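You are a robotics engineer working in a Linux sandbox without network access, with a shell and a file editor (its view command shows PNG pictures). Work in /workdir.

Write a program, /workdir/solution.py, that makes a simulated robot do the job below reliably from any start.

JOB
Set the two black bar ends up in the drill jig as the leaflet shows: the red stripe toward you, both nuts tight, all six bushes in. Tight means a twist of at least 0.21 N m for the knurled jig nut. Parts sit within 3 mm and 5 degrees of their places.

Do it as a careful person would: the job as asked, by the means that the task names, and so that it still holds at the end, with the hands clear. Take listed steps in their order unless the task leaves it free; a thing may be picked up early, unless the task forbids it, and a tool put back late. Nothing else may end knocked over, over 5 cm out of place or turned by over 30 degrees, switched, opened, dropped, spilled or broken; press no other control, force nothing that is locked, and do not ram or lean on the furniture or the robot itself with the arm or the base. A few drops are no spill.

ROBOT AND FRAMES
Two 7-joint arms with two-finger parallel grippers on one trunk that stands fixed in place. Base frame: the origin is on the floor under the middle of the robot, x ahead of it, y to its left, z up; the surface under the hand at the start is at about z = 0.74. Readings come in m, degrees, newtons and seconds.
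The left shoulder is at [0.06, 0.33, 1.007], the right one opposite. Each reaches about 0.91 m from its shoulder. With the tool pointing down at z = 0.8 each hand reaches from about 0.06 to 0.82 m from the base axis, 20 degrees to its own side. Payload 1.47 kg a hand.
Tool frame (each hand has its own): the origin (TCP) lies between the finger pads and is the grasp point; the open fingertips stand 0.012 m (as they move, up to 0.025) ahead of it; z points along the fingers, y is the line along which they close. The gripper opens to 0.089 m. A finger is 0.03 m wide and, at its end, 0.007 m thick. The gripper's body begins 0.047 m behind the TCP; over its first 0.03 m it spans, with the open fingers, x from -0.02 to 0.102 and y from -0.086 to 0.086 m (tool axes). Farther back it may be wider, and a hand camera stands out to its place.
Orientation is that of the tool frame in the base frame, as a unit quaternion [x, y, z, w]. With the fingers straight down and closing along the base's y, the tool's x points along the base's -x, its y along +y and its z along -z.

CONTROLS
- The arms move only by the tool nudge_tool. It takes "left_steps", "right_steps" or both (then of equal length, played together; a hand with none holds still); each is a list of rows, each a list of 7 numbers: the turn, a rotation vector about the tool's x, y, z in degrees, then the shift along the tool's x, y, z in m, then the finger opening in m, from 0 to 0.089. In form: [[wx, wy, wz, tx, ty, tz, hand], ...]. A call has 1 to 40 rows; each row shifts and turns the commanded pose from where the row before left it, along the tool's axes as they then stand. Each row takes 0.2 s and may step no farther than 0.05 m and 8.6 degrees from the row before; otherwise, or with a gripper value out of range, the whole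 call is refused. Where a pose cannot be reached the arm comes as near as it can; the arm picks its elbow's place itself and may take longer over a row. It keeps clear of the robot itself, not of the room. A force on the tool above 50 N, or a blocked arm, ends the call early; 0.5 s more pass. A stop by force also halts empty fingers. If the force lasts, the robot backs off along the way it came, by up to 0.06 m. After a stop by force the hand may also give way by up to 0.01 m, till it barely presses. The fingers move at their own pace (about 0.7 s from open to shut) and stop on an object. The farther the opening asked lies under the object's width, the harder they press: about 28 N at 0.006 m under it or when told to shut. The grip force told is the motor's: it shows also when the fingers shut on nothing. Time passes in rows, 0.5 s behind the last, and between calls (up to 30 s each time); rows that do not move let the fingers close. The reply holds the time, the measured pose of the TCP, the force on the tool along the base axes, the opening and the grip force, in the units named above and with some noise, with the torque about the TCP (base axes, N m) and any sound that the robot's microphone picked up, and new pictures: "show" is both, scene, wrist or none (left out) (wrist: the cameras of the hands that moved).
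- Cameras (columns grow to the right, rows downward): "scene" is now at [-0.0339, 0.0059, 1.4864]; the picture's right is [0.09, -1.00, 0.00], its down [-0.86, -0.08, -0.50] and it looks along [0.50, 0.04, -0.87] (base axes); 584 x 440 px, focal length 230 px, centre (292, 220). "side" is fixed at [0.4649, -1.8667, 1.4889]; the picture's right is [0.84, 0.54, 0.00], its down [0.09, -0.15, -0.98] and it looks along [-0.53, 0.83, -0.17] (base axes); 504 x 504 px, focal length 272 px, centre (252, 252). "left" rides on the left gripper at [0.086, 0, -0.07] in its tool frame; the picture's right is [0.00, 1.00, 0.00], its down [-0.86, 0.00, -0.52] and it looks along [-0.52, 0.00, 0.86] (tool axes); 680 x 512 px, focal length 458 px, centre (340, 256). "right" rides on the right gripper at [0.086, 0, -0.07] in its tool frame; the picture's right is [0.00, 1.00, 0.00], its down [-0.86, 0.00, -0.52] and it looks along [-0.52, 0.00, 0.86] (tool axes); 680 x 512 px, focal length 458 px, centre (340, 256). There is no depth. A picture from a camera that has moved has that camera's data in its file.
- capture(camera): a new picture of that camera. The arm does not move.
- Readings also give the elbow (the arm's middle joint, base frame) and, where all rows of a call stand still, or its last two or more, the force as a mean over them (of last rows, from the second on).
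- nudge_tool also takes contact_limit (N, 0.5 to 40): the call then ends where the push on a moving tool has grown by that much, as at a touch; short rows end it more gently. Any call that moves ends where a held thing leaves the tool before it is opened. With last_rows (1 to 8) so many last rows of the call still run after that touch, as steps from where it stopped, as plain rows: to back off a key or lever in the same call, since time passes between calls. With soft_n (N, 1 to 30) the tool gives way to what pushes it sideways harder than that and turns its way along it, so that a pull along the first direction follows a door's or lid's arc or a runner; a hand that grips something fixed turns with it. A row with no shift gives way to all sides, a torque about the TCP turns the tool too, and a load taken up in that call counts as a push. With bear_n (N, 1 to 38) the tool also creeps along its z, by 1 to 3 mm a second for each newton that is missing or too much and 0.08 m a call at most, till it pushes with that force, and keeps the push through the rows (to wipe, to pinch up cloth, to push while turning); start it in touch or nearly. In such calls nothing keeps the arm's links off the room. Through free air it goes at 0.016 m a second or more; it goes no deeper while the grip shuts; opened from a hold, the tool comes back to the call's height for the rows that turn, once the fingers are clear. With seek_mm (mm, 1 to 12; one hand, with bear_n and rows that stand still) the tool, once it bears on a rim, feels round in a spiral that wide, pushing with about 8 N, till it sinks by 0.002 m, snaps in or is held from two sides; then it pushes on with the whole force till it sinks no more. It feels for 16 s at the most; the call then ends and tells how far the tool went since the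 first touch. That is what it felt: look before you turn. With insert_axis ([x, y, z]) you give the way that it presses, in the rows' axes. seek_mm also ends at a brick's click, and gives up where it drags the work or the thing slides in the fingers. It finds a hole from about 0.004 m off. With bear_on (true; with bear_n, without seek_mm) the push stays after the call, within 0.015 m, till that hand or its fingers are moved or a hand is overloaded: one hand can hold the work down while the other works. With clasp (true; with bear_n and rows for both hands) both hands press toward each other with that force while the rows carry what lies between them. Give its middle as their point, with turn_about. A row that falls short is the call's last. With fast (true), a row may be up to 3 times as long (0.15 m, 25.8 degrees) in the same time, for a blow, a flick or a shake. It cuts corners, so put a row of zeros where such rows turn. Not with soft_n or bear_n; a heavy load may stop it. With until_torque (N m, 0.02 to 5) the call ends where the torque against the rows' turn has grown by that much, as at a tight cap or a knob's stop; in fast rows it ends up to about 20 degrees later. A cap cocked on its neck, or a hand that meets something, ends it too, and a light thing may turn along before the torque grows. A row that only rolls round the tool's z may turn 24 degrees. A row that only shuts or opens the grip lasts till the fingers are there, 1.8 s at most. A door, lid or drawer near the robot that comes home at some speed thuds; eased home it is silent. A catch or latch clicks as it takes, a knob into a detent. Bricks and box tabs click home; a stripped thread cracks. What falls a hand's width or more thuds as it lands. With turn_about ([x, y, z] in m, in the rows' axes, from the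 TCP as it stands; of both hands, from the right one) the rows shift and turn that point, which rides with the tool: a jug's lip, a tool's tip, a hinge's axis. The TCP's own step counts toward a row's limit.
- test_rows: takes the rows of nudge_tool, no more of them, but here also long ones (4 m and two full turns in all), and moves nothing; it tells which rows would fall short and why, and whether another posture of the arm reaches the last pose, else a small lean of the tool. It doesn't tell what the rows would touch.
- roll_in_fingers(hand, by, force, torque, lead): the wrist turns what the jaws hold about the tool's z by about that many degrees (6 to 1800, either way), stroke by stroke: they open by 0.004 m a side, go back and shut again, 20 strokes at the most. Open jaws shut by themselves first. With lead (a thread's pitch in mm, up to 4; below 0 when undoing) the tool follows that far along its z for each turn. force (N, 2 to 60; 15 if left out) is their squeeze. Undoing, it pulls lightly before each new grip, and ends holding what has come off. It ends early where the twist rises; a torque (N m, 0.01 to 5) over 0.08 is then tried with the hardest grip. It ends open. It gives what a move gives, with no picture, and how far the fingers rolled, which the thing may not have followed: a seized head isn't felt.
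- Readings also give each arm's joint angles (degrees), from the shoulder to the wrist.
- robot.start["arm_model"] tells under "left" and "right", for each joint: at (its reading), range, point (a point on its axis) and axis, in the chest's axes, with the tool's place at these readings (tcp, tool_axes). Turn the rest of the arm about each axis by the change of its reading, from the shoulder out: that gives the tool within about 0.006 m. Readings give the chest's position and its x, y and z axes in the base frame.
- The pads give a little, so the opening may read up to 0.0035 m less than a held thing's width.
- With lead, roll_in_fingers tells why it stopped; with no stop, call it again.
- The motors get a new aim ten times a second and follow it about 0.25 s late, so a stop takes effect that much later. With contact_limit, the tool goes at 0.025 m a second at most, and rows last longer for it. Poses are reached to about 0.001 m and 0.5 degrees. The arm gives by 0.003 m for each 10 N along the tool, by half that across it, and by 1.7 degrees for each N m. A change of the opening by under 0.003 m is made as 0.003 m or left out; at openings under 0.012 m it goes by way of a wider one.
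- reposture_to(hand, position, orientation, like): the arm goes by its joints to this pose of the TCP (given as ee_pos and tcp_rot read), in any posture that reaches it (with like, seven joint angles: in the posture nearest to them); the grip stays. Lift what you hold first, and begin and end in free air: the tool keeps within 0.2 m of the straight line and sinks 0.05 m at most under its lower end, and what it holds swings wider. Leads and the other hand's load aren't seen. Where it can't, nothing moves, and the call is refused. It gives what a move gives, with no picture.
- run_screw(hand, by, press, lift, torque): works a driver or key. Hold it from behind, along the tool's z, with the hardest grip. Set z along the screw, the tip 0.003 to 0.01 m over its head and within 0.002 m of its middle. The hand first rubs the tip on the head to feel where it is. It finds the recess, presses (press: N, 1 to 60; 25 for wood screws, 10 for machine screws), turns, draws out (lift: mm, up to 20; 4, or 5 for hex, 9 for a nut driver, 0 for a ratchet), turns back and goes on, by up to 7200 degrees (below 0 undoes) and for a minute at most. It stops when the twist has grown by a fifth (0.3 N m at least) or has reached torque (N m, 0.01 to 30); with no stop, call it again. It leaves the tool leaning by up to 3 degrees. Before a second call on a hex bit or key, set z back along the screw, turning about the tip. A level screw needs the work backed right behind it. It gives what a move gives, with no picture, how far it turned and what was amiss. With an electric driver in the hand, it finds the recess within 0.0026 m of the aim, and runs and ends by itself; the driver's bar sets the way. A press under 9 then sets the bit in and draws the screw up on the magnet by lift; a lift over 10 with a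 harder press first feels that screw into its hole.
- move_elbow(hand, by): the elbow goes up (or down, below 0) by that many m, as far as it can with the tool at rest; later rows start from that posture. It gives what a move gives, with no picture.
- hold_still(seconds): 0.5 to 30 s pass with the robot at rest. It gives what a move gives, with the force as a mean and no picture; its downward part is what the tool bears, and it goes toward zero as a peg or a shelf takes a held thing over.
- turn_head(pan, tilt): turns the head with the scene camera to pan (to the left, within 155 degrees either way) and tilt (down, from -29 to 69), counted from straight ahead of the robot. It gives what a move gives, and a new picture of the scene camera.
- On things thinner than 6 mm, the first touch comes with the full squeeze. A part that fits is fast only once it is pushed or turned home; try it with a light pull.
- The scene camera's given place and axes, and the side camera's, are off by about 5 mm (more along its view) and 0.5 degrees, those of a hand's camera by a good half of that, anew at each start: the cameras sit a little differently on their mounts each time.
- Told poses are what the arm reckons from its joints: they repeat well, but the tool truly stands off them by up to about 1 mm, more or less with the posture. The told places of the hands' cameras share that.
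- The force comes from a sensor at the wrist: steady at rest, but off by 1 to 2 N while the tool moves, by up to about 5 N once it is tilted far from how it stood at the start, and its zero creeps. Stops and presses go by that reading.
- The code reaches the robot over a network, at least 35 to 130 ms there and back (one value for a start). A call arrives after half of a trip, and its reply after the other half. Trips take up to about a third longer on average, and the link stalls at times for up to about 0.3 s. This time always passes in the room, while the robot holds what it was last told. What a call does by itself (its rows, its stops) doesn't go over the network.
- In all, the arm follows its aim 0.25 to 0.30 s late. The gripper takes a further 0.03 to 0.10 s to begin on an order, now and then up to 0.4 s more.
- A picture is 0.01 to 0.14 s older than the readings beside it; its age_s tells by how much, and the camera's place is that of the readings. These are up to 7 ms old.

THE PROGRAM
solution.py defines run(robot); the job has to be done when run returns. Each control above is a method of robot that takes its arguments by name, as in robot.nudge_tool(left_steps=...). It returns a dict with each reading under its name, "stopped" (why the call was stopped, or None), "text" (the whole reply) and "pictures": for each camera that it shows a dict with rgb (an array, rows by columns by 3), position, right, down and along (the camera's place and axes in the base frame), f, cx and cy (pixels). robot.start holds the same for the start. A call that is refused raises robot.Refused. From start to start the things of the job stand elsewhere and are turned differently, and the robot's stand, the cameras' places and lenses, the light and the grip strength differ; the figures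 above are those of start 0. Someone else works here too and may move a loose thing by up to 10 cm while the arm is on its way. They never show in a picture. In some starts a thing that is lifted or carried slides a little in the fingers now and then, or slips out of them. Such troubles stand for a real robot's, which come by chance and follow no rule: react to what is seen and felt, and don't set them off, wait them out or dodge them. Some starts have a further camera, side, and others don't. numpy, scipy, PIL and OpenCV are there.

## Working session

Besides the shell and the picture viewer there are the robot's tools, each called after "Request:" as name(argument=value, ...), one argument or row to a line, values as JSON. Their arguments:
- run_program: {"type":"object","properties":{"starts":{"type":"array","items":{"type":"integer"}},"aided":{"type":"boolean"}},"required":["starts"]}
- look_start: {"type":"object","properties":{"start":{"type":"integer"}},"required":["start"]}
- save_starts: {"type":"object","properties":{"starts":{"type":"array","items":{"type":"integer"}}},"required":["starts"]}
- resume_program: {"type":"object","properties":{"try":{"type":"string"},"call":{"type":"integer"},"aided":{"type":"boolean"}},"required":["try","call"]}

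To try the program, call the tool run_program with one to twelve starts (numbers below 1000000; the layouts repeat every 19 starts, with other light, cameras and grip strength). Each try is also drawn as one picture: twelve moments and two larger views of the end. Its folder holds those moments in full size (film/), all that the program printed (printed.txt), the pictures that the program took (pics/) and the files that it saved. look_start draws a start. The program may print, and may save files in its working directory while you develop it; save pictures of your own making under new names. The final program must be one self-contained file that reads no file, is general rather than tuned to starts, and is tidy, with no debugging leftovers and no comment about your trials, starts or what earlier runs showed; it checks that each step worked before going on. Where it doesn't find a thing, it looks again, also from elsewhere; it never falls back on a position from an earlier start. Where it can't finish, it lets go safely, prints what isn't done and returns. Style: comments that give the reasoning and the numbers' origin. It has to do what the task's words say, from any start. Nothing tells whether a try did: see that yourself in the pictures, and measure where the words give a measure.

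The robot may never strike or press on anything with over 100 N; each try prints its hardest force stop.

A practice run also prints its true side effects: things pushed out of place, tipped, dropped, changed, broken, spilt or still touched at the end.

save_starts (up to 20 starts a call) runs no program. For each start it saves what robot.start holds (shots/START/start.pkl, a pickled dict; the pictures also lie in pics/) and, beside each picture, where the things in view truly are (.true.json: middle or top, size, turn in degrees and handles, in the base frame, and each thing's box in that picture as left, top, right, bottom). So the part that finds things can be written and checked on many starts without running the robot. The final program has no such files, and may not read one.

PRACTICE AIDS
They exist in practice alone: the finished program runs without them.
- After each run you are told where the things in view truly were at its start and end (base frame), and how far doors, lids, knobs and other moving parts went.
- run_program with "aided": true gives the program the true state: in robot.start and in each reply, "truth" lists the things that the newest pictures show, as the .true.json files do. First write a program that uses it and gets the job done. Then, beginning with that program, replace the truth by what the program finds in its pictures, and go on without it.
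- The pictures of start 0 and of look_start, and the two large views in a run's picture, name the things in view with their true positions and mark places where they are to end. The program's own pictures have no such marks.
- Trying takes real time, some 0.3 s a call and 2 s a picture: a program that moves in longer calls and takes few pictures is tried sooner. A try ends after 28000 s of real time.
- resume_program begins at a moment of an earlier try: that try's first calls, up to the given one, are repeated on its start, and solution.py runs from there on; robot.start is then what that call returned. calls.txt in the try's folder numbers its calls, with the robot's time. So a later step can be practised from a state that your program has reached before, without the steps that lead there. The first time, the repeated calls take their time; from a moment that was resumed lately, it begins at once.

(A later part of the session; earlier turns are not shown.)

```bash
cd /workdir && cat src/p5_rig.py src/p2_shapes.py
```

```text
# ---------------------------------------------------------------- the robot

OPEN = 0.089
CARRY = 0.91        # the TCP's height on the way: the longest part then clears the studs by 20 mm
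OVER_ALL = JIG_TOP + (STUD_TOP + 8) * MM    # nothing on the bench but the leaflets is as tall


class Room:
    """What the arms have to keep off: the wall on the left, and the leaflets."""

    def __init__(self, views):
        self.find_bench(views)
        self.leaflets = cKDTree(np.zeros((0, 3)))
        self.area = None

    def find_bench(self, views):
        """Gives the cells of the map where the bare bench shows.  The wall stands 15 mm beyond its left edge."""
        bench = largest(grow(grow(chart(views, "bench", BENCH), -2), 2), "bench")
        self.edge = np.percentile(np.where(bench, MAP[..., 1], -1).max(1)[bench.any(1)], 90)
        self.wall = self.edge + 15 * MM
        return bench

    def survey(self, views):
        """Finds the part of the bench where things may lie, and the leaflets behind it."""
        bench = self.find_bench(views)
        # Its front edge doesn't show all along: the parts block may hide it, and
        # for up to a third of its length the floor before it has the same colour.
        wooden = bench | grow(grow(chart(views, "beech", BLOCK_TOP), -2), 2)
        front = np.percentile(np.where(wooden, MAP[..., 0], 9).min(0)[wooden.any(0)], 55)
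        top = chart(views, "any", BENCH) & (MAP[..., 0] > front) & (MAP[..., 1] < self.edge - 0.005)
        # The leaflets are all that is over 60 mm wide behind the jig.
        jig = MAP[largest(chart(views, "green", JIG_TOP), "jig")].mean(0)
        covered = top & ~bench & (MAP[..., 0] > jig[0] + 0.085)
        wide = covered & grow(cv2.morphologyEx(covered.astype(np.uint8), cv2.MORPH_OPEN, np.ones((31, 31))), 6)
        self.area = grow(top & ~np.maximum.accumulate(wide), -7)
        # They are 265 mm tall and lean back by 20 degrees.
        columns = np.flatnonzero(wide.any(0))[::2]
        foot = MAP[wide.argmax(0)[columns], columns] + UP * BENCH
        slope = np.outer(np.arange(0, 0.27, 0.005), (np.tan(np.radians(20)), 0, 1))
        self.leaflets = cKDTree((foot[:, None] + slope).reshape(-1, 3))

    def blank_leaflets(self, views):
        """The parts that are drawn on the leaflets look much like real ones, so those pixels don't count."""
        for view in views:
            pixels = view.project(self.leaflets.data)[0]
            columns, rows = pixels[view.inside(pixels, 0)].astype(int).T
            mask = np.zeros_like(view.clear)
            mask[rows, columns] = True
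            view.clear &= ~grow(grow(mask, 12), -10)

    def gaps(self, centres, radii):
        """How far balls are from the wall and the leaflets."""
        near = self.leaflets.query(centres, distance_upper_bound=0.15)[0]
        return np.minimum(self.wall - centres[..., 1], near) - radii


class Hand:
    """One arm with its gripper and camera.  The two hands share the newest readings."""

    def __init__(self, robot, name, readings):
        self.robot, self.name, self.readings = robot, name, readings
        self.arm, self.camera = Arm(robot.start, name), Camera()
        self.side = 1 if name == "left" else -1
        self.opening = OPEN             # as last asked for
        self.aim = self.tool            # the pose last asked for; rows start from there
        self.part = self.grip = None    # what it holds, and how
        self.room = self.other = None
        self.at_work = True             # if not, plans count on the other arm's making way
        # Out of the other arm's way: the left hand goes up, since the wall is beside it.
        self.berth = tool_pose(0.42, 0.30, 1.5, 180, 50) if name == "left" else tool_pose(0.30, -0.42, 1.15, 60)
        self.parked = self.arm.postures([self.berth])[0][:, 0]

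    def read(self, what):
        return np.array(self.readings[f"{self.name}_{what}"])

    @property
    def tool(self):
        out = shifted(np.eye(4), self.read("ee_pos"))
        out[:3, :3] = Rotation.from_quat(self.read("tcp_rot")).as_matrix()
        return out

    frame = tool                        # as the base of what it holds

    @property
    def angles(self):
        return np.radians(self.read("joint angles"))

    def call(self, control, **arguments):
        reply = getattr(self.robot, control)(**arguments)
        self.readings.update(reply)
        if self.part and not self.grip.fits(self.read("width")):
            part = self.part
            self.let_go(None)
            self.aim = self.tool
            raise Lost(f"the {part} has left the fingers")
        return reply

    def let_go(self, base):
        """Notes that what it held now rests on base."""
        self.part.pass_to(base)
        self.part = self.grip = None

    def nudge(self, rows, **options):
        rows = [[float(value) for value in (*row, self.opening)] for row in rows]
        return self.call("nudge_tool", **{f"{self.name}_steps": rows}, **options)

    def rows_to(self, goal, step):
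        turn, shift = turn_between(self.aim, goal), goal[:3, 3] - self.aim[:3, 3]
        count = int(np.clip(np.ceil(max(np.linalg.norm(shift) / step, np.linalg.norm(turn) / 8)), 1, 40))
        turned = Rotation.from_rotvec(np.outer(np.arange(count) / count, turn), degrees=True)
        return [(*turn / count, *shift / count @ self.aim[:3, :3] @ axes) for axes in turned.as_matrix()]

    def move(self, goal, step=0.025):
        """Goes straight to a pose through free air, by so much a row."""
        rows, self.aim = self.rows_to(goal, step), goal
        stopped = self.nudge(rows)["stopped"]
        if stopped:
            self.aim = self.tool
            raise Trouble(f"the {self.name} hand was stopped: {stopped}")

    def feel(self, goal, step, force):
        """Goes straight toward a pose till it meets so many N; tells whether it did."""
        way = unit(goal[:3, 3] - self.aim[:3, 3])
        rows, self.aim = self.rows_to(goal, step), goal
        touched = self.nudge(rows, contact_limit=force)["stopped"] is not None
        if touched:                     # the aim stays on its line, as far along as the tool got
            self.aim = shifted(goal, way * (way @ (self.tool[:3, 3] - goal[:3, 3])))
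        return touched

    def settle(self, goal):
        """Goes to a pose, and takes out some of the up to 1 mm that the arm misses it by."""
        self.move(goal, 3 * MM)
        for _ in range(3):
            miss = (self.tool[:3, 3] - goal[:3, 3]) * (1, 1, 0)
            if np.linalg.norm(miss) < 0.45 * MM:
                return
            self.aim = shifted(self.aim, 0.6 * miss)
            self.move(goal)

    def set_fingers(self, opening):
        self.opening = float(np.clip(opening, 0, OPEN))
        self.nudge(np.zeros((2, 6)))
        return float(self.read("width"))

    def view(self, reply):
        return View(reply["pictures"][self.name], self.camera, self.tool, float(self.read("width")))

    def look(self):
        """Takes a picture once the arm has come to rest."""
        return self.view(self.nudge(np.zeros((1, 6)), show="wrist"))

    # Longer ways are gone by the joints, since only so the elbow's place can be chosen.

    def balls(self, angles, opening=None):
        carried = hand_balls(opening or self.read("width"))
        if self.part:
            corners = apply(self.part.place, self.part.shape.corners)
            carried = np.vstack([carried, np.pad(corners, ((0, 0), (0, 1)))])
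        return self.arm.balls(angles, carried)

    def gaps(self, angles, opening=None):
        """For each posture, how far the arm is from the room and the other arm, and its lowest point."""
        centres, radii = self.balls(angles, opening)
        others, their_radii = self.other.balls(self.other.angles[None] if self.at_work else self.other.parked)
        apart = np.linalg.norm(centres[:, :, None] - others[0], axis=3) - their_radii
        gaps = np.minimum(self.room.gaps(centres, radii), apart.min(2) - radii - 0.02)
        # Under a leaning hand the wrist (balls 8 to 11) may come low; the rest of the arm stays over everything.
        heights = centres[..., 2] - radii
        gaps[:, :12] = np.minimum(gaps[:, :12], heights[:, :12] - np.repeat([OVER_ALL, BENCH + 0.05], [8, 4]))
        return gaps, heights.min(1)

    def rate(self, goals, opening=None):
        """The postures [goal, swivel] for the goals, and their costs (infinite: of no use)."""
        angles, good = self.arm.postures(goals)
        gaps = self.gaps(angles[good], opening)[0]
        limits = self.arm.limits
        spare = np.minimum(angles[good] - limits[:, 0], limits[:, 1] - angles[good]).min(1)
        # The elbow (the first eight balls) may end 25 mm from where it is meant to.
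        cramped = np.exp(-gaps.min(1) / 0.015) + np.exp(-gaps[:, 1:8].min(1) / 0.04)
        costs = np.full(good.shape, np.inf)
        costs[good] = np.where(gaps.min(1) < 0, np.inf, 4 * cramped + 4 * np.exp(-spare / 0.2)
                               + 0.5 * np.abs(angles[good][:, 2]))
        return angles, costs

    def passable(self, stops):
        """Whether the way through some postures keeps 15 mm off everything, or as far as its ends do."""
        stops = [self.angles, *stops]
        gaps, heights = self.gaps(np.vstack([np.linspace(a, b, 25) for a, b in zip(stops, stops[1:])]))
        gaps = gaps.min(1)
        return gaps.min() > min(0.017, gaps[0], gaps[-1]) - 0.002 and heights.min() > min(OVER_ALL, heights[0] - MM)

    def travel(self, goal, *later):
        """Goes to a pose, in a posture that also suits the poses that are to follow."""
        angles, costs = self.rate([goal, *later])
        costs = costs.max(0) + 0.2 * np.abs(angles[0] - self.angles)[:, :6].sum(1)
        ends = [angles[0, i] for i in np.argsort(costs)[:3] if np.isfinite(costs[i])]
        hubs, hub_costs = self.rate([tool_pose(0.38, self.side * 0.17, 1.05)])
        hubs = hubs[0, np.isfinite(hub_costs[0])]
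        for end in ends:
            detours = [[np.append(hub[:6], roll), end] for hub in hubs
                       for roll in ((self.angles[6] + end[6]) / 2, self.angles[6], end[6])]
            for stops in [[end]] + detours:
                if self.passable(stops) and all(self._reposture(stop) for stop in stops):
                    return
        raise OutOfReach(f"the {self.name} arm finds no clear way to {goal[:3, 3].round(3)}")

    def _reposture(self, angles):
        goal = self.arm.forward(angles[None])[0][0]
        try:
            stopped = self.call("reposture_to", hand=self.name, position=goal[:3, 3].tolist(),
                                orientation=Rotation.from_matrix(goal[:3, :3]).as_quat().tolist(),
                                like=np.degrees(angles).tolist())["stopped"]
        except self.robot.Refused:
            return False
        finally:
            self.aim = goal if distance(goal, self.tool) < 2 * MM else self.tool
        if stopped:
            raise Trouble(f"the {self.name} arm was stopped on its way: {stopped}")
        return True

    def park(self):
        self.travel(self.berth)
        self.at_work, self.other.at_work = False, True
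# -------------------------------------------------------------------- shapes

class Shape:
    """A rigid thing, given in mm: convex solids, and the edges that show in pictures."""

    def __init__(self):
        self.solids, self.rods = [], []
        self.points = self.tangents = self.facing = np.zeros((0, 3))

    def solid(self, corners):
        corners = np.array(corners, float) * MM
        self.solids.append((corners, np.unique(ConvexHull(corners).equations.round(7), axis=0)))
        return self

    def box(self, xs, ys, zs):
        return self.solid([(x, y, z) for x in xs for y in ys for z in zs])

    def rod(self, start, end, radius, outline=True):
        """A cylinder; its outline is an edge that depends on where it is seen from."""
        start, end = np.array(start, float), np.array(end, float)
        ring = radius * self._circle(end - start, 20)
        if outline:
            self.rods.append((start * MM, end * MM, radius * MM))
        return self.solid(np.vstack([start + ring, end + ring]))

    def post(self, low, high, radius, outline=True):
        return self.rod((0, 0, low), (0, 0, high), radius, outline)

    def rim(self, centre, radius, axis=UP, side=0):
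        """A round edge; with side (1 or -1) it counts only when seen from that way along its axis."""
        axis = unit(np.array(axis, float))
        ring = self._circle(axis, int(16 + 2.5 * radius))
        return self._edge((centre + radius * ring) * MM, np.cross(axis, ring), side * axis)

    def line(self, *corners):
        """Straight edges from corner to corner."""
        corners = np.array(corners, float)
        for start, end in zip(corners, corners[1:]):
            count = int(2 * np.sqrt(np.linalg.norm(end - start)))
            points = start + np.outer((np.arange(count) + 1) / (count + 1), end - start)
            self._edge(points * MM, np.tile(unit(end - start), (count, 1)))
        return self

    def rectangle(self, xs, ys, z):
        return self.line(*[(xs[i], ys[j], z) for i, j in ((0, 0), (1, 0), (1, 1), (0, 1), (0, 0))])

    def _edge(self, points, tangents, facing=(0, 0, 0)):
        self.points = np.vstack([self.points, points])
        self.tangents = np.vstack([self.tangents, tangents])
        self.facing = np.vstack([self.facing, np.tile(facing, (len(points), 1))])
        return self

    @staticmethod
    def _circle(axis, count):
        first = unit(np.cross(axis, (0.0, 1.0, 0.0)))
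        angles = np.linspace(0, 2 * np.pi, count, endpoint=False)
        return np.outer(np.cos(angles), first) + np.outer(np.sin(angles), np.cross(unit(axis), first))

    def outside(self, points):
        """How far points lie outside of the solids (less than that off a corner; below 0 inside)."""
        return np.min([(planes[:, :3] @ points.T + planes[:, 3:]).max(0) for _, planes in self.solids], axis=0)

    def gap(self, points):
        """How far the nearest of many points lies outside, if that is under 20 mm."""
        near = (points > self.corners.min(0) - 0.02) & (points < self.corners.max(0) + 0.02)
        return self.outside(points[near.all(1)]).min(initial=0.02)

    @cached_property
    def corners(self):
        return np.vstack([corners for corners, _ in self.solids])

    @cached_property
    def skin(self):
        """Points about 2.5 mm apart all over the solids, to keep the fingers clear of."""
        points = []
        for corners, _ in self.solids:
            for a, b, c in corners[ConvexHull(corners).simplices]:
                count = int(max(np.linalg.norm(v) for v in (b - a, c - a, c - b)) / (2.5 * MM)) + 2
                u, v = (grid.ravel() for grid in np.meshgrid(*[np.linspace(0, 1, count)] * 2))
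                inside = u + v < 1.001
                points.append(a + np.outer(u[inside], b - a) + np.outer(v[inside], c - a))
        points = np.vstack(points)
        return points[np.unique((points / (2 * MM)).round(), axis=0, return_index=True)[1]]

    def edges(self, eye):
        """Points on the edges that are seen from eye, and the edges' directions there."""
        faced = ((eye - self.points) * self.facing).sum(1) >= 0
        points, tangents = [self.points[faced]], [self.tangents[faced]]
        for start, end, radius in self.rods:
            axis = unit(end - start)
            toward = eye - start - axis * ((eye - start) @ axis)
            slant = radius / np.linalg.norm(toward)
            if slant < 0.5:             # else it is seen end on
                count = int(2 * np.sqrt(np.linalg.norm(end - start) / MM))
                spine = start + np.outer((np.arange(count) + 1) / (count + 1), end - start)
                beside = np.sqrt(1 - slant ** 2) * np.cross(axis, unit(toward))
                points += [spine + radius * (slant * unit(toward) + side * beside) for side in (1, -1)]
                tangents += [np.tile(axis, (2 * count, 1))]
        points, tangents = np.vstack(points), np.vstack(tangents)
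        seen = ~self.hides(points, eye, -0.25 * MM)
        return points[seen], tangents[seen]

    def hides(self, points, eye, grown):
        """Which lines of sight, from the points to eye, pass through the solids."""
        hidden = np.zeros(len(points), bool)
        for _, planes in self.solids:
            outside = points @ planes[:, :3].T + planes[:, 3] - grown
            rate = (eye - points) @ planes[:, :3].T
            cross = -outside / np.where(np.abs(rate) < 1e-12, 1e-12, rate)
            enter = np.where(rate < 0, cross, 0).max(1)
            leave = np.where(rate >= 0, cross, 1).min(1)
            hidden |= np.maximum(enter, 0) < np.minimum(leave, 1)
        return hidden


class Thing:
    """A shape, and where it is.  It goes along with its base: a thing it sits in, or a hand."""

    def __init__(self, shape, frame, base=None):
        self.shape, self.base = shape, base
        self.frame = frame

    @property
    def frame(self):
        return self.place if self.base is None else self.base.frame @ self.place

    @frame.setter
    def frame(self, frame):
        self.place = frame if self.base is None else inverse(self.base.frame) @ frame

    def pass_to(self, base):
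        frame, self.base = self.frame, base
        self.frame = frame

    @property
    def skin(self):
        return apply(self.frame, self.shape.skin)

    def outside(self, points):
        return self.shape.outside(apply(inverse(self.frame), points))

    def hides(self, points, eye, grown):
        back = inverse(self.frame)
        return self.shape.hides(apply(back, points), apply(back, eye), grown)


def finger_shape(opening):
    """The fingers and their links, in the tool frame."""
    half, tip = opening / 2 / MM, tip_length(opening) / MM
    shape = Shape()
    for side in (1, -1):
        shape.box((-15, 15), (side * half, side * (half + 7)), (tip - 42, tip))
        shape.box((-8, 8), (side * half, side * (half + 13)), (tip - 42, tip - 10))
        shape.solid([(x, side * (half + y), tip - z) for x in (-15, 15)
                     for y, z in ((0, 38), (17, 38), (50, 62), (40, 80), (-8, 70))])
    return shape


@cache
def hand_shape(opening):
    """The fingers with the gripper's body, the wrist, and the camera with its box."""
    return (finger_shape(opening).box((-30, 30), (-53, 53), (-130, -47))
            .post(-210, -130, 48).post(-320, -210, 70)
            .box((-57, -30), (-30, 30), (-118, -80)).box((30, 105), (-14, 14), (-110, -58)))


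# The jig's frame lies in the middle of the base's top, x away from the robot.
# A part's frame lies in the middle of its underside.
JIG_TOP = BENCH + 20 * MM
HOLE_X, POCKET_X, LANE_Y = -37.5, 14.5, 35      # spigot hole and saddle pocket of a bar end
STUD_Y, STUD_TOP = 82, 71                       # the studs stand beside the pockets
BLOCK_TOP = BENCH + 21 * MM


def jig_shape():
    shape = Shape().box((-62.5, 62.5), (-100, 100), (-20, 0)).rectangle((-62.5, 62.5), (-100, 100), 0)
    for side in (1, -1):
        lane, stud = side * LANE_Y, side * STUD_Y
        shape.rim((HOLE_X, lane, 0), 6.2)
        shape.rectangle((POCKET_X - 15.5, POCKET_X + 15.5), (lane - 22.5, lane + 22.5), 0)
        shape.rod((POCKET_X, stud, 0), (POCKET_X, stud, STUD_TOP - 1), 4)
        shape.rim((POCKET_X, stud, STUD_TOP), 3)
    return shape


def plate_shape():
    shape = Shape().box((-28, 28), (-97, 97), (0, 12)).rectangle((-28, 28), (-97, 97), 12)
    shape.line((-28, -20, 12), (-18, -20, 12), (-18, 20, 12), (-28, 20, 12))    # the red stripe
    for side in (1, -1):
        shape.rim((0, side * STUD_Y, 12), 4.5)
        for x, radius in ((-18, 6.2), (0, 5.2), (18, 4.2)):
            shape.rim((x, side * LANE_Y, 12), radius)
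    return shape


def saddle_shape():
    """The groove runs along x."""
    shape = Shape()
    for side in (1, -1):
        section = [(0, 0), (side * 22, 0), (side * 22, 28), (side * 13.8, 28), (0, 13.8)]
        shape.solid([(x, y, z) for x in (-15, 15) for y, z in section])
        for x in (-15, 15):
            shape.line(*[(x, y, z) for y, z in section])
        for y, z in section[1:4]:
            shape.line((-15, y, z), (15, y, z))
    return shape


def bar_shape():
    """The frame lies under the clamp ring; the tube runs along x and bends up by 40 degrees."""
    shape = Shape().post(0, 24, 16.3).rim((0, 0, 24), 16.1).rim((0, 0, 24), 12, side=1)
    shape.rim((0, 0, 0), 16.1, side=-1).rim((0, 0, 0), 12, side=-1)
    shape.box((-28, -15), (-8, 8), (3, 21))                                     # the clamp's lugs
    knee, rise = np.array([98.2, 0, 12.5]), np.array([0.76, 0, 0.65])
    shape.rod((17, 0, 12.5), knee - (12, 0, 0), 11).rod(knee + 10 * rise, knee + 44 * rise, 11)
    shape.rod(knee - (12, 0, 0), knee + 10 * rise, 10.5, outline=False)
    return shape.rim(knee + 45.4 * rise, 9.8, rise)


def ring_shape(low, high, radius, bore, chamfer=0.5):
    """A bored cylinder.  An end shows by its flat face, or from behind by the chamfer's rim."""
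    shape = Shape().post(low + chamfer, high - chamfer, radius).post(low, high, radius - chamfer, outline=False)
    for z, out in ((low, -1), (high, 1)):
        shape.rim((0, 0, z), radius - chamfer, side=out).rim((0, 0, z), bore, side=out)
        shape.rim((0, 0, z - out * chamfer), radius, side=-out)
    return shape


def nut_shape():
    """A knurled head on a boss."""
    shape = Shape().post(0, 7, 9).post(7, 16.3, 14.9).post(7, 17, 14, outline=False)
    shape.rim((0, 0, 17), 14, side=1).rim((0, 0, 17), 5.1, side=1).rim((0, 0, 16.3), 14.9, side=-1)
    return shape.rim((0, 0, 7), 14.9).rim((0, 0, 0), 8.7, side=-1).rim((0, 0, 0), 5.1, side=-1)


def bush_shape(radius, bore):
    """A head 11 mm tall on a pin as long, which is 2 mm less in radius and has a 1 mm chamfer."""
    shape = ring_shape(11, 22, radius, bore).post(1, 11, radius - 2).post(0, 1, radius - 3, outline=False)
    return shape.rim((0, 0, 1), radius - 2, side=1).rim((0, 0, 0), radius - 3, side=-1)


def spigot_shape():
    """A pin, a collar, and the post for the bar end's ring."""
    shape = Shape().post(0, 16, 6).post(16, 26, 15).post(26, 46, 11).post(46, 48, 9, outline=False)
    shape.rim((0, 0, 48), 9).rim((0, 0, 46), 11, side=-1)
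    return shape.rim((0, 0, 25.7), 14.8).rim((0, 0, 16.3), 14.8).rim((0, 0, 0.3), 5.5)


JIG = jig_shape()
BLOCK = Shape().box((-18, 18), (-220, 220), (-21, 0)).rectangle((-18, 18), (-220, 220), 0)
STRIPE = Shape().box((-28, -18), (-20, 20), (11, 12))       # in the plate's frame
```

```bash
cd /workdir && cat src/p3_view.py src/p4_fit.py; cat t24.py t26.py t2.py lib.py
```

```text
# ------------------------------------------------------------------ pictures

class Camera:
    """What is learnt about a hand's camera in the course of the job."""

    def __init__(self):
        self.mount = np.eye(4)      # its true pose in the frame that the robot tells for it
        self.wood = None            # the bench's colour in it


class View:
    """One picture of a hand's camera."""

    def __init__(self, picture, camera, tool, opening):
        self.camera, self.tool = camera, tool
        self.fingers = Thing(finger_shape(opening), tool)
        self.rgb = cv2.GaussianBlur(np.asarray(picture["rgb"], np.float32), (0, 0), 0.7)
        self.focal = picture["f"]
        self.centre = np.array([picture["cx"], picture["cy"]]) - 0.5    # of pixel centres
        self.told = np.eye(4)
        axes = np.array([picture[name] for name in ("right", "down", "along")]).T
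        self.told[:3, :3] = Rotation.from_matrix(axes).as_matrix()
        self.told[:3, 3] = picture["position"]
        self.plain = np.zeros(self.rgb.shape[:2], bool)                 # pixels that count as no colour

    @property
    def frame(self):
        return self.told @ self.camera.mount

    @property
    def eye(self):
        return self.frame[:3, 3]

    def project(self, points):
        """Pixels (column, row) and depths of points."""
        frame = self.frame
        local = (points - frame[:3, 3]) @ frame[:3, :3]
        depth = np.maximum(local[..., 2], 1e-3)
        return local[..., :2] / depth[..., None] * self.focal + self.centre, depth

    def inside(self, pixels, border=3):
        return ((pixels >= border) & (pixels < np.array(self.rgb.shape[1::-1]) - 1 - border)).all(-1)

    def on_map(self, mask, z):
        """For each cell of the map, at the height z, how far it lies in a mask (0 to 1)."""
        frame = self.frame
        lens = np.array([[self.focal, 0, self.centre[0]], [0, self.focal, self.centre[1]], [0, 0, 1]])
        plane = np.array([(0, CELL, 0), (CELL, 0, 0), MAP[0, 0] + UP * z - frame[:3, 3]]).T
        return cv2.warpPerspective(mask.astype(np.float32), lens @ frame[:3, :3].T @ plane, MAP.shape[1::-1],
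                                   flags=cv2.INTER_LINEAR | cv2.WARP_INVERSE_MAP)

    def covered(self, things, grown=0, above=0.0):
        """The pixels that things cover, leaving out those of their solids that don't rise above a height."""
        mask = np.zeros(self.rgb.shape[:2], np.uint8)
        for thing in things:
            for corners in (apply(thing.frame, corners) for corners, _ in thing.shape.solids):
                if corners[:, 2].max() > above + 3 * MM:
                    pixels = np.clip(self.project(corners)[0], -2000, 2000)
                    cv2.fillConvexPoly(mask, cv2.convexHull((pixels * 16).round().astype(np.int32)), 1, shift=4)
        return grow(mask, grown)

    @cached_property
    def clear(self):
        """The pixels that the hand's own fingers leave free (12 px: the mount may be off)."""
        return ~self.covered([self.fingers], 12)

    @cached_property
    def colour(self):
        """Per pixel log(R/G), log(G/B) and log brightness, less those of the bench.

        The two ratios stay the same in a shadow, and the bench takes out the
        camera's colour cast.  The bench is the commonest colour that is brownish.
        """
        logs = np.log(cv2.GaussianBlur(self.rgb, (0, 0), 0.7) + 3)
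        colour = np.dstack([logs[..., 0] - logs[..., 1], logs[..., 1] - logs[..., 2], logs.mean(2)])
        if self.camera.wood is None:
            free = colour[self.clear]
            counts, reds, yellows = np.histogram2d(free[:, 0], free[:, 1], 50, [[0.03, 0.53], [0.13, 0.63]])
            i, j = np.unravel_index(cv2.GaussianBlur(counts, (0, 0), 1.5).argmax(), counts.shape)
            wood = (np.abs(free[:, :2] - (reds[i], yellows[j])) < 0.05).all(1)
            self.camera.wood = np.median(free[wood], axis=0)
        return colour - self.camera.wood

    def mask(self, name):
        """The pixels of a colour.  The bench's own grain stays within 0.06 in both ratios."""
        red, yellow, bright = np.moveaxis(self.colour, 2, 0)
        grey = (yellow < -0.085) & (red > -0.26) & (red < 0.1)
        masks = {"any": lambda: True,
                 "bench": lambda: (np.abs(red) < 0.085) & (np.abs(yellow) < 0.085),
                 "green": lambda: red < -0.26,                          # the jig's base: -0.45
                 "red": lambda: (red > 0.3) & (yellow < 0.3),           # not orange or brass
                 "brass": lambda: (yellow > 0.35) & (red < 0.5),
                 "beech": lambda: (yellow > 0.045) & (yellow < 0.25) & (np.abs(red) < 0.12),
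                 "black": lambda: grey & (bright < 0.3),                # its gloss gets that bright
                 "metal": lambda: grey & (bright > -0.4)}               # and its shaded sides that dark
        return masks[name]() & self.clear & ~self.plain

    def look_past(self, plate):
        """A metal part on the plate shows only by being lighter or darker than its top; its stripe is no part."""
        top, bright = self.covered([plate]) & self.clear, self.colour[..., 2]
        if top.any():
            self.plain = top & (np.abs(bright - np.median(bright[top])) < 0.1)
            self.plain |= self.covered([Thing(STRIPE, plate.frame)], 3) & self.mask("red")


def grow(mask, by):
    """A mask grown by some pixels, or shrunk if that is negative."""
    disc = cv2.getStructuringElement(cv2.MORPH_ELLIPSE, (2 * abs(by) + 1,) * 2)
    return (cv2.dilate if by > 0 else cv2.erode)(mask.astype(np.uint8), disc) > 0


def blobs(mask, least):
    """The connected pieces of a mask that have at least so many pixels, the largest first."""
    _, labels, stats, _ = cv2.connectedComponentsWithStats(mask.astype(np.uint8))
    order = 1 + np.argsort(-stats[1:, cv2.CC_STAT_AREA])
    return [labels == i for i in order if stats[i, cv2.CC_STAT_AREA] >= least]


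def largest(mask, name):
    """The largest piece of a mask, which is taken for the thing named."""
    if not mask.any():
        raise Trouble(f"the {name} isn't to be seen")
    return blobs(mask, 1)[0]


# A map of the bench, with a cell every 2 mm, over all that the arms can reach.
CELL = 2 * MM
MAP = np.stack(np.meshgrid(np.arange(0.1, 0.9, CELL), np.arange(-0.5, 0.7, CELL), [0.0],
                           indexing="ij"), -1)[:, :, 0]


def chart(views, name, z):
    """The cells of the map that have a colour in any of the views, at the height z."""
    return np.any([view.on_map(view.mask(name), z) > 0.5 for view in views], axis=0)
# ------------------------------------------------------------------- fitting

def visible_edges(view, thing, others):
    """The points of a thing's edges that the picture shows, and the edges' directions."""
    points, tangents = thing.shape.edges(apply(inverse(thing.frame), view.eye))
    points, tangents = apply(thing.frame, points), tangents @ thing.frame[:3, :3].T
    seen = view.inside(view.project(points)[0])
    points, tangents = points[seen], tangents[seen]
    # Edges just beside something nearer would be mixed up with its outline.
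    nearer = points + 3 * MM * unit(view.eye - points)
    seen = ~view.fingers.hides(points, view.eye, 0.5 * MM)
    for other in others:
        if other is not thing:
            seen &= ~other.hides(nearer, view.eye, 0.7 * MM)
    return points[seen], tangents[seen]


def match_edges(view, points, tangents, reach):
    """Looks across each edge, reach pixels to either side, for a step in colour.

    Gives the direction across, how far off the step lies, and whether there is one.
    """
    pixels = view.project(points)[0]
    along = unit(view.project(points + 0.1 * MM * tangents)[0] - pixels)
    across = along[:, ::-1] * (-1, 1)
    steps = np.arange(-reach - 1, reach + 1.01, 0.5)
    profile = 0
    for aside in (-1, 0, 1):
        line = ((pixels + aside * along)[:, None] + across[:, None] * steps[:, None]).astype(np.float32)
        profile += cv2.remap(view.rgb, line[..., 0], line[..., 1], cv2.INTER_CUBIC,
                             borderMode=cv2.BORDER_REPLICATE) / 3
    slope = np.linalg.norm(profile[:, 2:] - profile[:, :-2], axis=2)
    before, here, after, steps = slope[:, :-2], slope[:, 1:-1], slope[:, 2:], steps[2:-2]
    # The pictures' grain gives slopes of up to 3 grey levels a pixel.
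    peaks = (here >= before) & (here >= after) & (here > 3)
    best = np.where(peaks, np.sqrt(here) * np.exp(-(steps / reach) ** 2), 0).argmax(1)
    before, here, after = (values[np.arange(len(best)), best] for values in (before, here, after))
    offset = steps[best] + 0.25 * (before - after) / np.minimum(before - 2 * here + after, -1e-6)
    return across, np.clip(offset, -reach, reach), peaks.any(1)


def twist(amounts):
    """A pose from a shift and a rotation vector."""
    out = shifted(np.eye(4), amounts[:3])
    out[:3, :3] = Rotation.from_rotvec(amounts[3:]).as_matrix()
    return out


def fit(thing, views, slack, others=(), pivot=None, reach=6, calibrate=False):
    """Moves a thing till its edges lie on those in the pictures; gives the share that do.

    slack tells how far off it may be along and about the axes of pivot (its
    own, if none is given), in mm and degrees.  With calibrate the mount of
    the pictures' camera is fitted too: it is off by some 3 mm and 0.3 degrees.
    """
    first, pivot = thing.frame, thing.frame if pivot is None else pivot
    units = np.repeat([MM, np.radians(1)], 3)
    spread = np.maximum(np.concatenate([slack * units, np.repeat([3, 0.3], 3) * units * calibrate]), 1e-9)
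    camera, mount = views[0].camera, views[0].camera.mount
    amounts, share = np.zeros(12), 0.0
    for width in np.maximum(np.round(reach * 0.7 ** np.arange(8)), 2):
        rates, offsets, count = [], [], 0
        for view in views:
            points, tangents = visible_edges(view, thing, others)
            if len(points) == 0:
                continue
            across, offset, found = match_edges(view, points, tangents, width)
            pixels, depth = view.project(points)
            inward = -(across * (pixels - view.centre)).sum(1, keepdims=True)
            pull = (np.hstack([across * view.focal, inward]) / depth[:, None]) @ view.frame[:3, :3].T
            rate = [sign * part @ frame[:3, :3]
                    for sign, frame in ((1, pivot @ twist(amounts[:6])), (-1, view.frame))
                    for part in (pull, np.cross(points - frame[:3, 3], pull))]
            rates.append(np.hstack(rate)[found] * spread)
            offsets.append(offset[found])
            count += len(points)
        if count < 12:
            return 0.0
        rates, offsets = np.vstack(rates), np.concatenate(offsets)
        step = np.zeros(12)
        for _ in range(4):              # least squares that give way to stray matches
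            weights = 1 / (1 + ((offsets - rates @ step) / (width / 4)) ** 2)
            step = np.linalg.solve((rates.T * weights) @ rates + np.eye(12),
                                   (rates.T * weights) @ offsets - amounts / spread)
        amounts += step * spread
        share = np.sum(np.abs(offsets - rates @ step) < 0.8) / count
        thing.frame = pivot @ twist(amounts[:6]) @ inverse(pivot) @ first
        if calibrate:
            camera.mount = mount @ twist(amounts[6:])
    return share


def refit(thing, starts, views, slack, others, **options):
    """Like fit, from each of several poses in turn, till one fits well; keeps the best."""
    best = (-1.0, None)
    for start in starts:
        thing.frame = start
        share = fit(thing, views, slack, others, **options)
        if share > best[0] + 0.03:
            best = share, thing.frame
        if share > 0.8:
            break
    share, thing.frame = best
    return share


def search(shape, colour, stances, views, known, area):
    """Places in an area of the map where a shape's outline fits a patch of colour, the best first.

    stances are poses that it may have, at any place but all at one height.  The
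    pictures are laid on the map at that height; what known things cover there
    counts neither for nor against.
    """
    middles = [apply(stance, (shape.corners.min(0) + shape.corners.max(0)) / 2) for stance in stances]
    z = middles[0][2]
    half = int(np.linalg.norm(np.ptp(shape.corners, axis=0)) / 2 / CELL) + 12
    free = [view.clear & ~view.covered(known, 2, lowest(shape, stances[0])) for view in views]
    seen = np.array([view.on_map(mask, z) for view, mask in zip(views, free)])
    hits = np.array([view.on_map(mask & view.mask(colour), z) for view, mask in zip(views, free)])
    evidence = np.pad(2 * hits - seen, ((0, 0), (half, half), (half, half)))
    least = 0.3 * ConvexHull(apply(stances[0], shape.corners)[:, :2]).volume / CELL ** 2
    places = []
    for blob in blobs((hits.max(0) > 0.5) & area, least):
        left, top, width, height = cv2.boundingRect(blob.astype(np.uint8))
        centre = MAP[blob].mean(0) + UP * z
        shown = seen[:, blob].mean(1)
        best = (0.0, None)
        for stance, middle in zip(stances, middles):
            scores = np.zeros((height, width))
            for index in np.flatnonzero(shown > 0.1):
                eye = views[index].eye - centre
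                outline = np.zeros((2 * half + 1,) * 2, np.uint8)
                for corners, _ in shape.solids:
                    rays = apply(stance, corners) - middle - eye
                    cells = (eye - rays * eye[2] / rays[:, 2:])[:, 1::-1] / CELL + half
                    cv2.fillConvexPoly(outline, cv2.convexHull((cells * 16).round().astype(np.int32)), 1, shift=4)
                inside, around = grow(outline, -1), grow(outline, 3) > outline
                pattern = (inside / inside.sum() - around / around.sum()).astype(np.float32)
                window = evidence[index, top:top + height + 2 * half, left:left + width + 2 * half]
                scores += cv2.matchTemplate(window, pattern, cv2.TM_CCORR) / 2 / max(shown.sum(), 1)
            if scores.max() > best[0]:
                row, column = np.unravel_index(scores.argmax(), scores.shape)
                best = scores.max(), shifted(stance, MAP[top + row, left + column] - middle * (1, 1, 0))
        places.append(best)
    return [frame for score, frame in sorted(places, key=lambda place: -place[0]) if score > 0.25]


def agreement(thing, colour, views, known):
    """The share of a colour within a thing's outline, less its share just outside."""
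    counts, corners = np.zeros((2, 2)), apply(thing.frame, thing.shape.corners)
    # What it stands in doesn't hide it.
    others = [other for other in known if other is not thing and other.outside(corners).min() > -4 * MM]
    for view in views:
        outline = view.covered([thing])
        free = view.clear & ~view.covered(others, 2, lowest(thing.shape, thing.frame))
        mask = view.mask(colour)
        for row, region in enumerate((grow(outline, -1) & free, grow(outline, 6) & ~grow(outline, 2) & free)):
            counts[row] += np.sum(mask & region), np.sum(region)
    inside, around = counts[:, 0] / np.maximum(counts[:, 1], 30)
    return inside - around
from t22 import *
from t2 import J,play
def from_pics(run):
    i=int(run.split('start')[1])%19; P=pics(run); job=J(Fake(i)); cams={h.name:h.camera for h in job.hands}
    for c in cams.values(): c.wood=None
    job.V=[mkview(p,cams[p['hand']]) for p in P[:10]]; job.start_views=job.V[:2]; job.V[0].colour; job.V[1].colour
    job.survey(0); job.left.travel(tool_pose(.45,.1,.94,180)); job.P=P; job.cams=cams; return job
def resurvey(job,lo,hi,attempt=1):
    P=[p for p in job.P if lo<=p['n']<=hi]
    job.overview=lambda a:[mkview(p,job.cams[p['hand']]) for p in P if tool(p)[2,3]>1.05]
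    job.close_views=lambda spot,h:[mkview(p,job.cams[p['hand']]) for p in P if abs(tool(p)[2,3]-h)<.003 and np.linalg.norm((tool(p)[:3,3]-spot)[:2])<.03][:4]
    job.survey(attempt); del job.overview,job.close_views
def save(job,name):
    j=dict(job.__dict__)
    for k in ('V','P','start_views','cams'): j.pop(k,None)
    G={k:v for k,v in globals().items() if isinstance(v,(Kind,Shape,type))}
    G.update({'step%d'%i:s for i,s in enumerate(STEPS)}); G.update({'shape '+s.kind.name:s.kind.shape for s in STEPS}); ids={id(v):k for k,v in G.items()}
    class Pk(pickle.Pickler):
        def persistent_id(s,o): return ids.get(id(o))
    os.makedirs('st',exist_ok=True); Pk(open(f'st/{name}.pkl','wb')).dump(j)
def load(name):
    G={k:v for k,v in globals().items() if isinstance(v,(Kind,Shape,type))}
    G.update({'step%d'%i:s for i,s in enumerate(STEPS)}); G.update({'shape '+s.kind.name:s.kind.shape for s in STEPS})
    class U(pickle.Unpickler):
        def persistent_load(s,k): return G[k]
    job=J.__new__(J); job.__dict__.update(U(open(f'st/{name}.pkl','rb')).load()); return job
if __name__=='__main__':
    for run,kind,lo,hi,name in (('019_start62',BAR,219,255,'62a'),('019_start62',BAR,390,424,'62b'),('019_start58',PLATE,247,254,'58'),('019_start69',SMALL,970,985,'69')):
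        if name not in sys.argv[1:]: continue
        job=from_pics(run); play(job,kind); job.fallen={kind} if kind is not PLATE else set(); resurvey(job,lo,hi); save(job,name)
        for p in job.parts:
            if p.kind is kind: print(name,p,(p.frame[:3,3]*1e3).round(1),p.frame[2,:3].round(3),'yaw',round(yaw_of(p.frame),1),'low',round(lowest(p.shape,p.frame)*1e3,1))
        job.line=''
        try: job.bring(job.todo[0]); print('ok',job.line)
        except Trouble as e: print('FAIL',e,job.line)
# Monte Carlo of the planner: case n -> a moved or dropped part
from t24 import *
KINDS=(SPIGOT,SADDLE,BAR,SLEEVE,PLATE,WASHER,NUT,SMALL,MIDDLE,LARGE)
def case(n):
    rng=np.random.default_rng(n); moved=n%3==0
    kind=rng.choice([SADDLE,BAR,BAR,SLEEVE,PLATE,PLATE,NUT]) if moved else rng.choice(KINDS); L=rng.integers(19)
    job=load(f'L{L}_{kind.name[:3]}'); job.line=''
    if kind is BAR: job.clear_the_way()
    if kind is not PLATE and rng.random()<.5: job.bring(job.todo[0]); del job.todo[0]
    part=max((p for p in job.parts if p.kind is kind),key=lambda p:p.frame[1,3]); F0=part.frame
    O=job.obstacles(part,job.jig.frame,1); O=O[O[:,2]<BENCH+.035]
    pts=cKDTree(O[:,:2]); solids=[t for t in job.known if t is not part]; mid=kind.shape.skin.mean(0)
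    seat=((job.plate if kind in BUSHES else job.jig).frame@job.todo[0].seat)[:3,3]
    for _ in range(5000):
        if moved:
            rest=kind.rests[rng.integers(1,3)] if kind is BAR and rng.random()<.4 else kind.rests[0]
            a=rng.uniform(0,6.3); c=apply(F0,mid)+rng.uniform(.04,.1)*np.r_[np.cos(a),np.sin(a),0]; yaw=yaw_of(F0)+rng.uniform(-15,15); least=.008
        else:
            rest=kind.rests[0] if kind in (PLATE,WASHER) else kind.rests[min(1,len(kind.rests)-1)] if rng.random()<.4 else kind.rests[rng.integers(min(4,len(kind.rests)))]
            if kind is BAR and rest[1]>100: rest=kind.rests[2]
            c=apply(F0,mid); c=c+(seat-c)*rng.uniform(0,1)**2+rng.normal(size=3)*(.02 if kind in (PLATE,BAR,SADDLE) else .045); yaw=yaw_of(F0)+rng.normal()*25 if kind is PLATE else rng.uniform(0,360); least=.001
        F=pose(yaw=yaw)@kind.stances(rest,BENCH,360)[0]; F=shifted(F,(c-apply(F,mid))*(1,1,0)); sk=apply(F,kind.shape.skin)
        ij=((sk-MAP[0,0])[:,:2]/CELL).round().astype(int)
        if (ij>=0).all() and (ij<job.room.area.shape).all() and job.room.area[ij[:,0],ij[:,1]].all() and pts.query(sk[:,:2])[0].min()>least and min(t.outside(sk[::5]).min() for t in solids)>0: break
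    else: return None
    if not moved and kind.repeats<=90 and not upright(F) and abs(F[2,2])<.5 and rng.random()<.4:   # rolls on till it meets something
        way=np.cross(F[:3,2],UP)*rng.choice([-1,1]); way=unit(way)
        for s in range(1,80):
            if pts.query((sk+way*s*MM)[:,:2])[0].min()<.001: F=shifted(F,way*(s-1)*MM); break
    part.base=None; part.frame=F
    for o in job.parts:
        if o.kind is kind and o is not part: o.kind=Kind('x',o.shape,'metal',360,[],0)
    job.line=''; job.about='%d L%d %s %s %s (%d,%d) gap %.0f'%(n,L,'moved' if moved else 'fell',kind.name,rest,*(part.skin.mean(0)[:2]*1e3),pts.query(part.skin[:,:2])[0].min()*1e3)
    return job,part
def trial(n):
    c=case(n)
    if not c: return
    job,part=c; t0=time.time(); errs=[]
    for attempt in range(1,5):
        try:
            job.attempt=attempt
            if job.hand.part: job.hand.let_go(None)
            job.bring(job.todo[0]); res='ok'; break
        except Trouble as e:
            errs.append(str(e)[:40]); res='FAIL'
            if 'no hand' in str(e): break
    print(job.about,res,job.line,errs or '','%.0fs'%(time.time()-t0),flush=True)
if __name__=='__main__':
    a=sys.argv[1:]
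    for n in (range(*map(int,a[0].split(':'))) if ':' in a[0] else map(int,a)): trial(n)
from lib import *
def note(*a): pass
class J(Job):
    line=''
    def reach_for(s,part,hand,grip,frame):
        part.frame=frame; s.change_to(hand); tool=frame@grip.tool
        s.left.robot.state[hand.name+'_width']=hand.readings[hand.name+'_width']=grip.wide
        hand.travel(*stations(tool))
    def calibrate(s):
        if s.hand is s.left and not s.jig_by: return Job.calibrate(s)
        s.jig_by[s.hand]=s.jig.frame; s.hand.travel(tool_pose(.42,.0,.94,180))
    def take(s,part,hand,grip,frame):
        s.reach_for(part,hand,grip,frame)
        G=part.kind.grips; k=[g is grip for g in G]; s.cur=part
        s.line+=' '+part.kind.name[:3]+':'+hand.name[0]+(str(k.index(True)) if any(k) else 'L%d'%round(np.degrees(np.arccos(-(frame@grip.tool)[2,2]))))
        s.left.robot.state[hand.name+'_width']=hand.readings[hand.name+'_width']=grip.width
        hand.part,hand.grip=part,grip; part.base=hand; part.place=inverse(grip.tool)
    def go(s,frame):
        hand=s.hand; cost,frame=s.best_turn(hand,hand.part,frame,hand.grip); tool=frame@hand.grip.tool
        try: hand.travel(*stations(tool))
        finally: hand.let_go(None)
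        return frame
    def put_down(s,spot):
        s.line+='>(%d,%d%s)'%(spot[0,3]*1e3,spot[1,3]*1e3,'' if upright(spot) else ' side'); s.cur.frame=s.go(spot)
    def insert(s,base,seat): f=s.go(base.frame@seat); s.cur.base=base; s.cur.frame=f
    def confirm(s,part,z,allowed): part.frame=at_height(part.frame,z+(allowed if part.kind is NUT else 0))
    def withdraw(s,*a): pass
    def tighten(s,step):
        nut=min((p for p in s.seated if p.kind is NUT),key=lambda part: distance(part.frame,s.jig.frame@step.seat)); c=s.plan(nut,nut.frame,nut.frame)
        s.line+=' T' if c else ' [noT]'
        if c: s.reach_for(nut,*c); nut.frame=at_height(nut.frame,(s.jig.frame@step.seat)[2,3])
    def overview(s,a): return s.V[2:6]
    def views_from(s,tools): return s.V[6:10]
def offline(d):
    i=int(d.split('start')[1])%19; raw=pickle.load(open(d+'/views.pkl','rb')); job=J(Fake(i)); cams={h.name:h.camera for h in job.hands}
    for c in cams.values(): c.wood=None
    job.V=[View(p,cams[h],T,w) for h,p,T,w,_ in raw[:10]]; job.start_views=job.V[:2]; job.V[0].colour; job.V[1].colour
    job.survey(0); job.left.travel(tool_pose(.45,.1,.94,180)); return job
def play(job,upto=None):
    while job.todo and job.todo[0].kind is not upto:
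        step=job.todo[0]
        try:
            if step.kind is BAR: job.clear_the_way()
            job.tighten(step) if step.tighten else job.bring(step)
        except Trouble as e: job.line+=' [%s]'%e
        del job.todo[0]
if __name__=='__main__':
  for d in sorted(glob.glob('runs/01[45]_start*')):
    i=int(d.split('start')[1])
    if len(sys.argv)>1 and str(i) not in sys.argv[1:]: continue
    t0=time.time(); job=offline(d); job.line='%d n%d: '%(i,len(job.parts)); play(job)
    print(job.line.replace(':l0','').replace(':l1','').replace(':l3',''),'%.0fs'%(time.time()-t0),flush=True)
import glob,pickle,json,time,sys,os
for _f in sorted(glob.glob('/workdir/src/p*.py')): exec(compile(open(_f).read(),_f,'exec'))
from mont import mont
np.set_printoptions(precision=4,suppress=True,linewidth=170)
def tool_of(r,h):
    T=np.eye(4);T[:3,:3]=Rotation.from_quat(r[h+'_tcp_rot']).as_matrix();T[:3,3]=r[h+'_ee_pos'];return T
def start_views(i):
    st=pickle.load(open(f'/workdir/shots/{i}/start.pkl','rb'))
    return st,[View(st['pictures'][h],Camera(),tool_of(st,h),.089) for h in HANDS]
def bgr(v,g=.75): return (255*(np.clip(v.rgb,0,255)/255)**g).astype(np.uint8)[:,:,::-1].copy()
class Fake:
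    """kinematic stand-in: reposture only"""
    class Refused(Exception): pass
    def __init__(s,i):
        s.start=pickle.load(open(f'/workdir/shots/{i}/start.pkl','rb')); s.state={k:v for k,v in s.start.items() if k!='pictures'}; s.n=0
    def reposture_to(s,hand,position,orientation,like):
        s.n+=1; s.state.update({hand+'_ee_pos':position,hand+'_tcp_rot':orientation,hand+'_joint angles':like,'stopped':None}); return dict(s.state)
def fake(i):
    robot=Fake(i); readings=dict(robot.start)
    L,R=hands=[Hand(robot,n,readings) for n in HANDS]
    views=[h.view(robot.start) for h in hands]
    room=Room(views); L.other,R.other=R,L; L.room=R.room=room
    return robot,L,R,room,views
def load_views(path):
    raw=pickle.load(open(path,'rb')); cams={h:Camera() for h in HANDS}
    V=[View(p,cams[h],T,w) for h,p,T,w,_ in raw]
    truth={}
    for r in raw:
        for t in r[4] or []: truth[(t['name'],tuple(t['centre']))]=t
    return V,list(truth.values()),[r[0] for r in raw]
def mask_im(v):
    im=np.zeros(v.rgb.shape,np.uint8); im[v.mask('bench')]=(40,70,100); im[v.mask('beech')]=(0,200,200); im[v.mask('green')]=(0,160,0); im[v.mask('red')]=(0,0,255); im[v.mask('brass')]=(0,140,255)
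    b,m=v.mask('black'),v.mask('metal'); im[b]=(255,0,0); im[m]=(255,255,255); im[b&m]=(255,150,150); return im
def overlay(v,things,others=(),z=1,crop=None,pad=30,g=.65):
    im=cv2.resize(bgr(v,g),None,fx=z,fy=z,interpolation=cv2.INTER_CUBIC); U=[]
    for t in things:
        P,_=visible_edges(v,t,others); uv=v.project(P)[0]; U.append(uv)
        for u,w in (uv+.5)*z-.5: cv2.circle(im,(int(round(u)),int(round(w))),1 if z>1 else 0,(0,255,0),-1)
    if crop and len(np.vstack(U)):
        U=np.vstack(U); lo=np.maximum(U.min(0)-pad,0).astype(int)*z; hi=(U.max(0)+pad).astype(int)*z; im=im[lo[1]:hi[1],lo[0]:hi[0]]
    return im
def note(*a): pass
def job_for(d):
    i=int(d.split('start')[1].split('_')[0])%19; V,T,H=load_views(d+'/views.pkl')
    job=Job(Fake(i)); job.right.park(); job.room=job.left.room=job.right.room=Room(V[:2]); job.room.survey(V[:6])
    job.jig=Thing(JIG,search(JIG,'green',[pose(z=JIG_TOP,yaw=a) for a in range(-20,21,2)],V[2:6],[],job.room.area)[0])
    fit(job.jig,V[6:10],(10,10,0,0,0,2),reach=14,calibrate=True); job.take_stock(V[2:6]); job.left.travel(tool_pose(.45,.1,.94,180))
    return job,V,T
def map_im(job,z=1):
    im=np.zeros(job.room.area.shape+(3,),np.uint8); im[job.room.area]=(60,100,150)
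    def put(P,c):
        ij=((P-MAP[0,0])[:,:2]/CELL).round().astype(int); k=(ij>=0).all(1)&(ij<im.shape[:2]).all(1); im[ij[k,0],ij[k,1]]=c if np.ndim(c)<2 else c[k]
    for th in job.known: put(th.skin,255)
    put(job.room.leaflets.data,(0,160,0))
    h=(job.strays[:,2]-BENCH)/.075; put(job.strays,np.c_[255*(1-h),0*h,255*h].astype(np.uint8))
    return cv2.resize(im[::-1,::-1].copy(),None,fx=z,fy=z,interpolation=cv2.INTER_NEAREST)
class Run:
    def __init__(s,d):
        s.d=d=glob.glob(f'/workdir/runs/{d}*')[0] if '/' not in d else d
        s.raw=pickle.load(open(d+'/views.pkl','rb')); s.fits=pickle.load(open(d+'/fits.pkl','rb')); s.cams={h:Camera() for h in HANDS}; s.cache={}
        s.v(0).colour; s.v(1).colour
        for f in s.fits: s.cams[s.raw[f['views'][0]][0]].mount=f['mount']
    def v(s,n):
        if n not in s.cache: h,p,T,w,_=s.raw[n]; s.cache[n]=View(p,s.cams[h],T,w)
        return s.cache[n]
    def thing(s,name,F):
        K={s.kind.name:s.kind for s in STEPS}
        return Part(K[name],F) if name in K else Thing({'jig':JIG,'block':BLOCK}[name],F)
    def fit(s,i,which='after'):
        f=s.fits[i]; return s.thing(f['name'],f[which]),[s.v(n) for n in f['views']],[s.thing(*o) for o in f['others']]
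    def show(s,i,z=3,crop=True,pad=25):
        t,V,O=s.fit(i); return overlay(V[-1],[t],O,z,crop,pad)
import io,zlib,__main__
def load_state(d,call,robot=None):
    f=glob.glob(f'/workdir/runs/{d}*/state_{call}.z')[0]; i=int(f.split('start')[1].split('/')[0].split('_')[0])%19; robot=robot or Fake(i)
    G={k:v for k,v in globals().items() if isinstance(v,(Kind,Shape,type))}
    G.update({'step%d'%i:s for i,s in enumerate(STEPS)}); G.update({'shape '+s.kind.name:s.kind.shape for s in STEPS}); G['robot']=robot
    class U(pickle.Unpickler):
        def persistent_load(s,k): return G[k]
    job=U(io.BytesIO(zlib.decompress(open(f,'rb').read()))).load(); robot.state={k:v for k,v in job.left.readings.items() if k!='pictures'}
    return job
```

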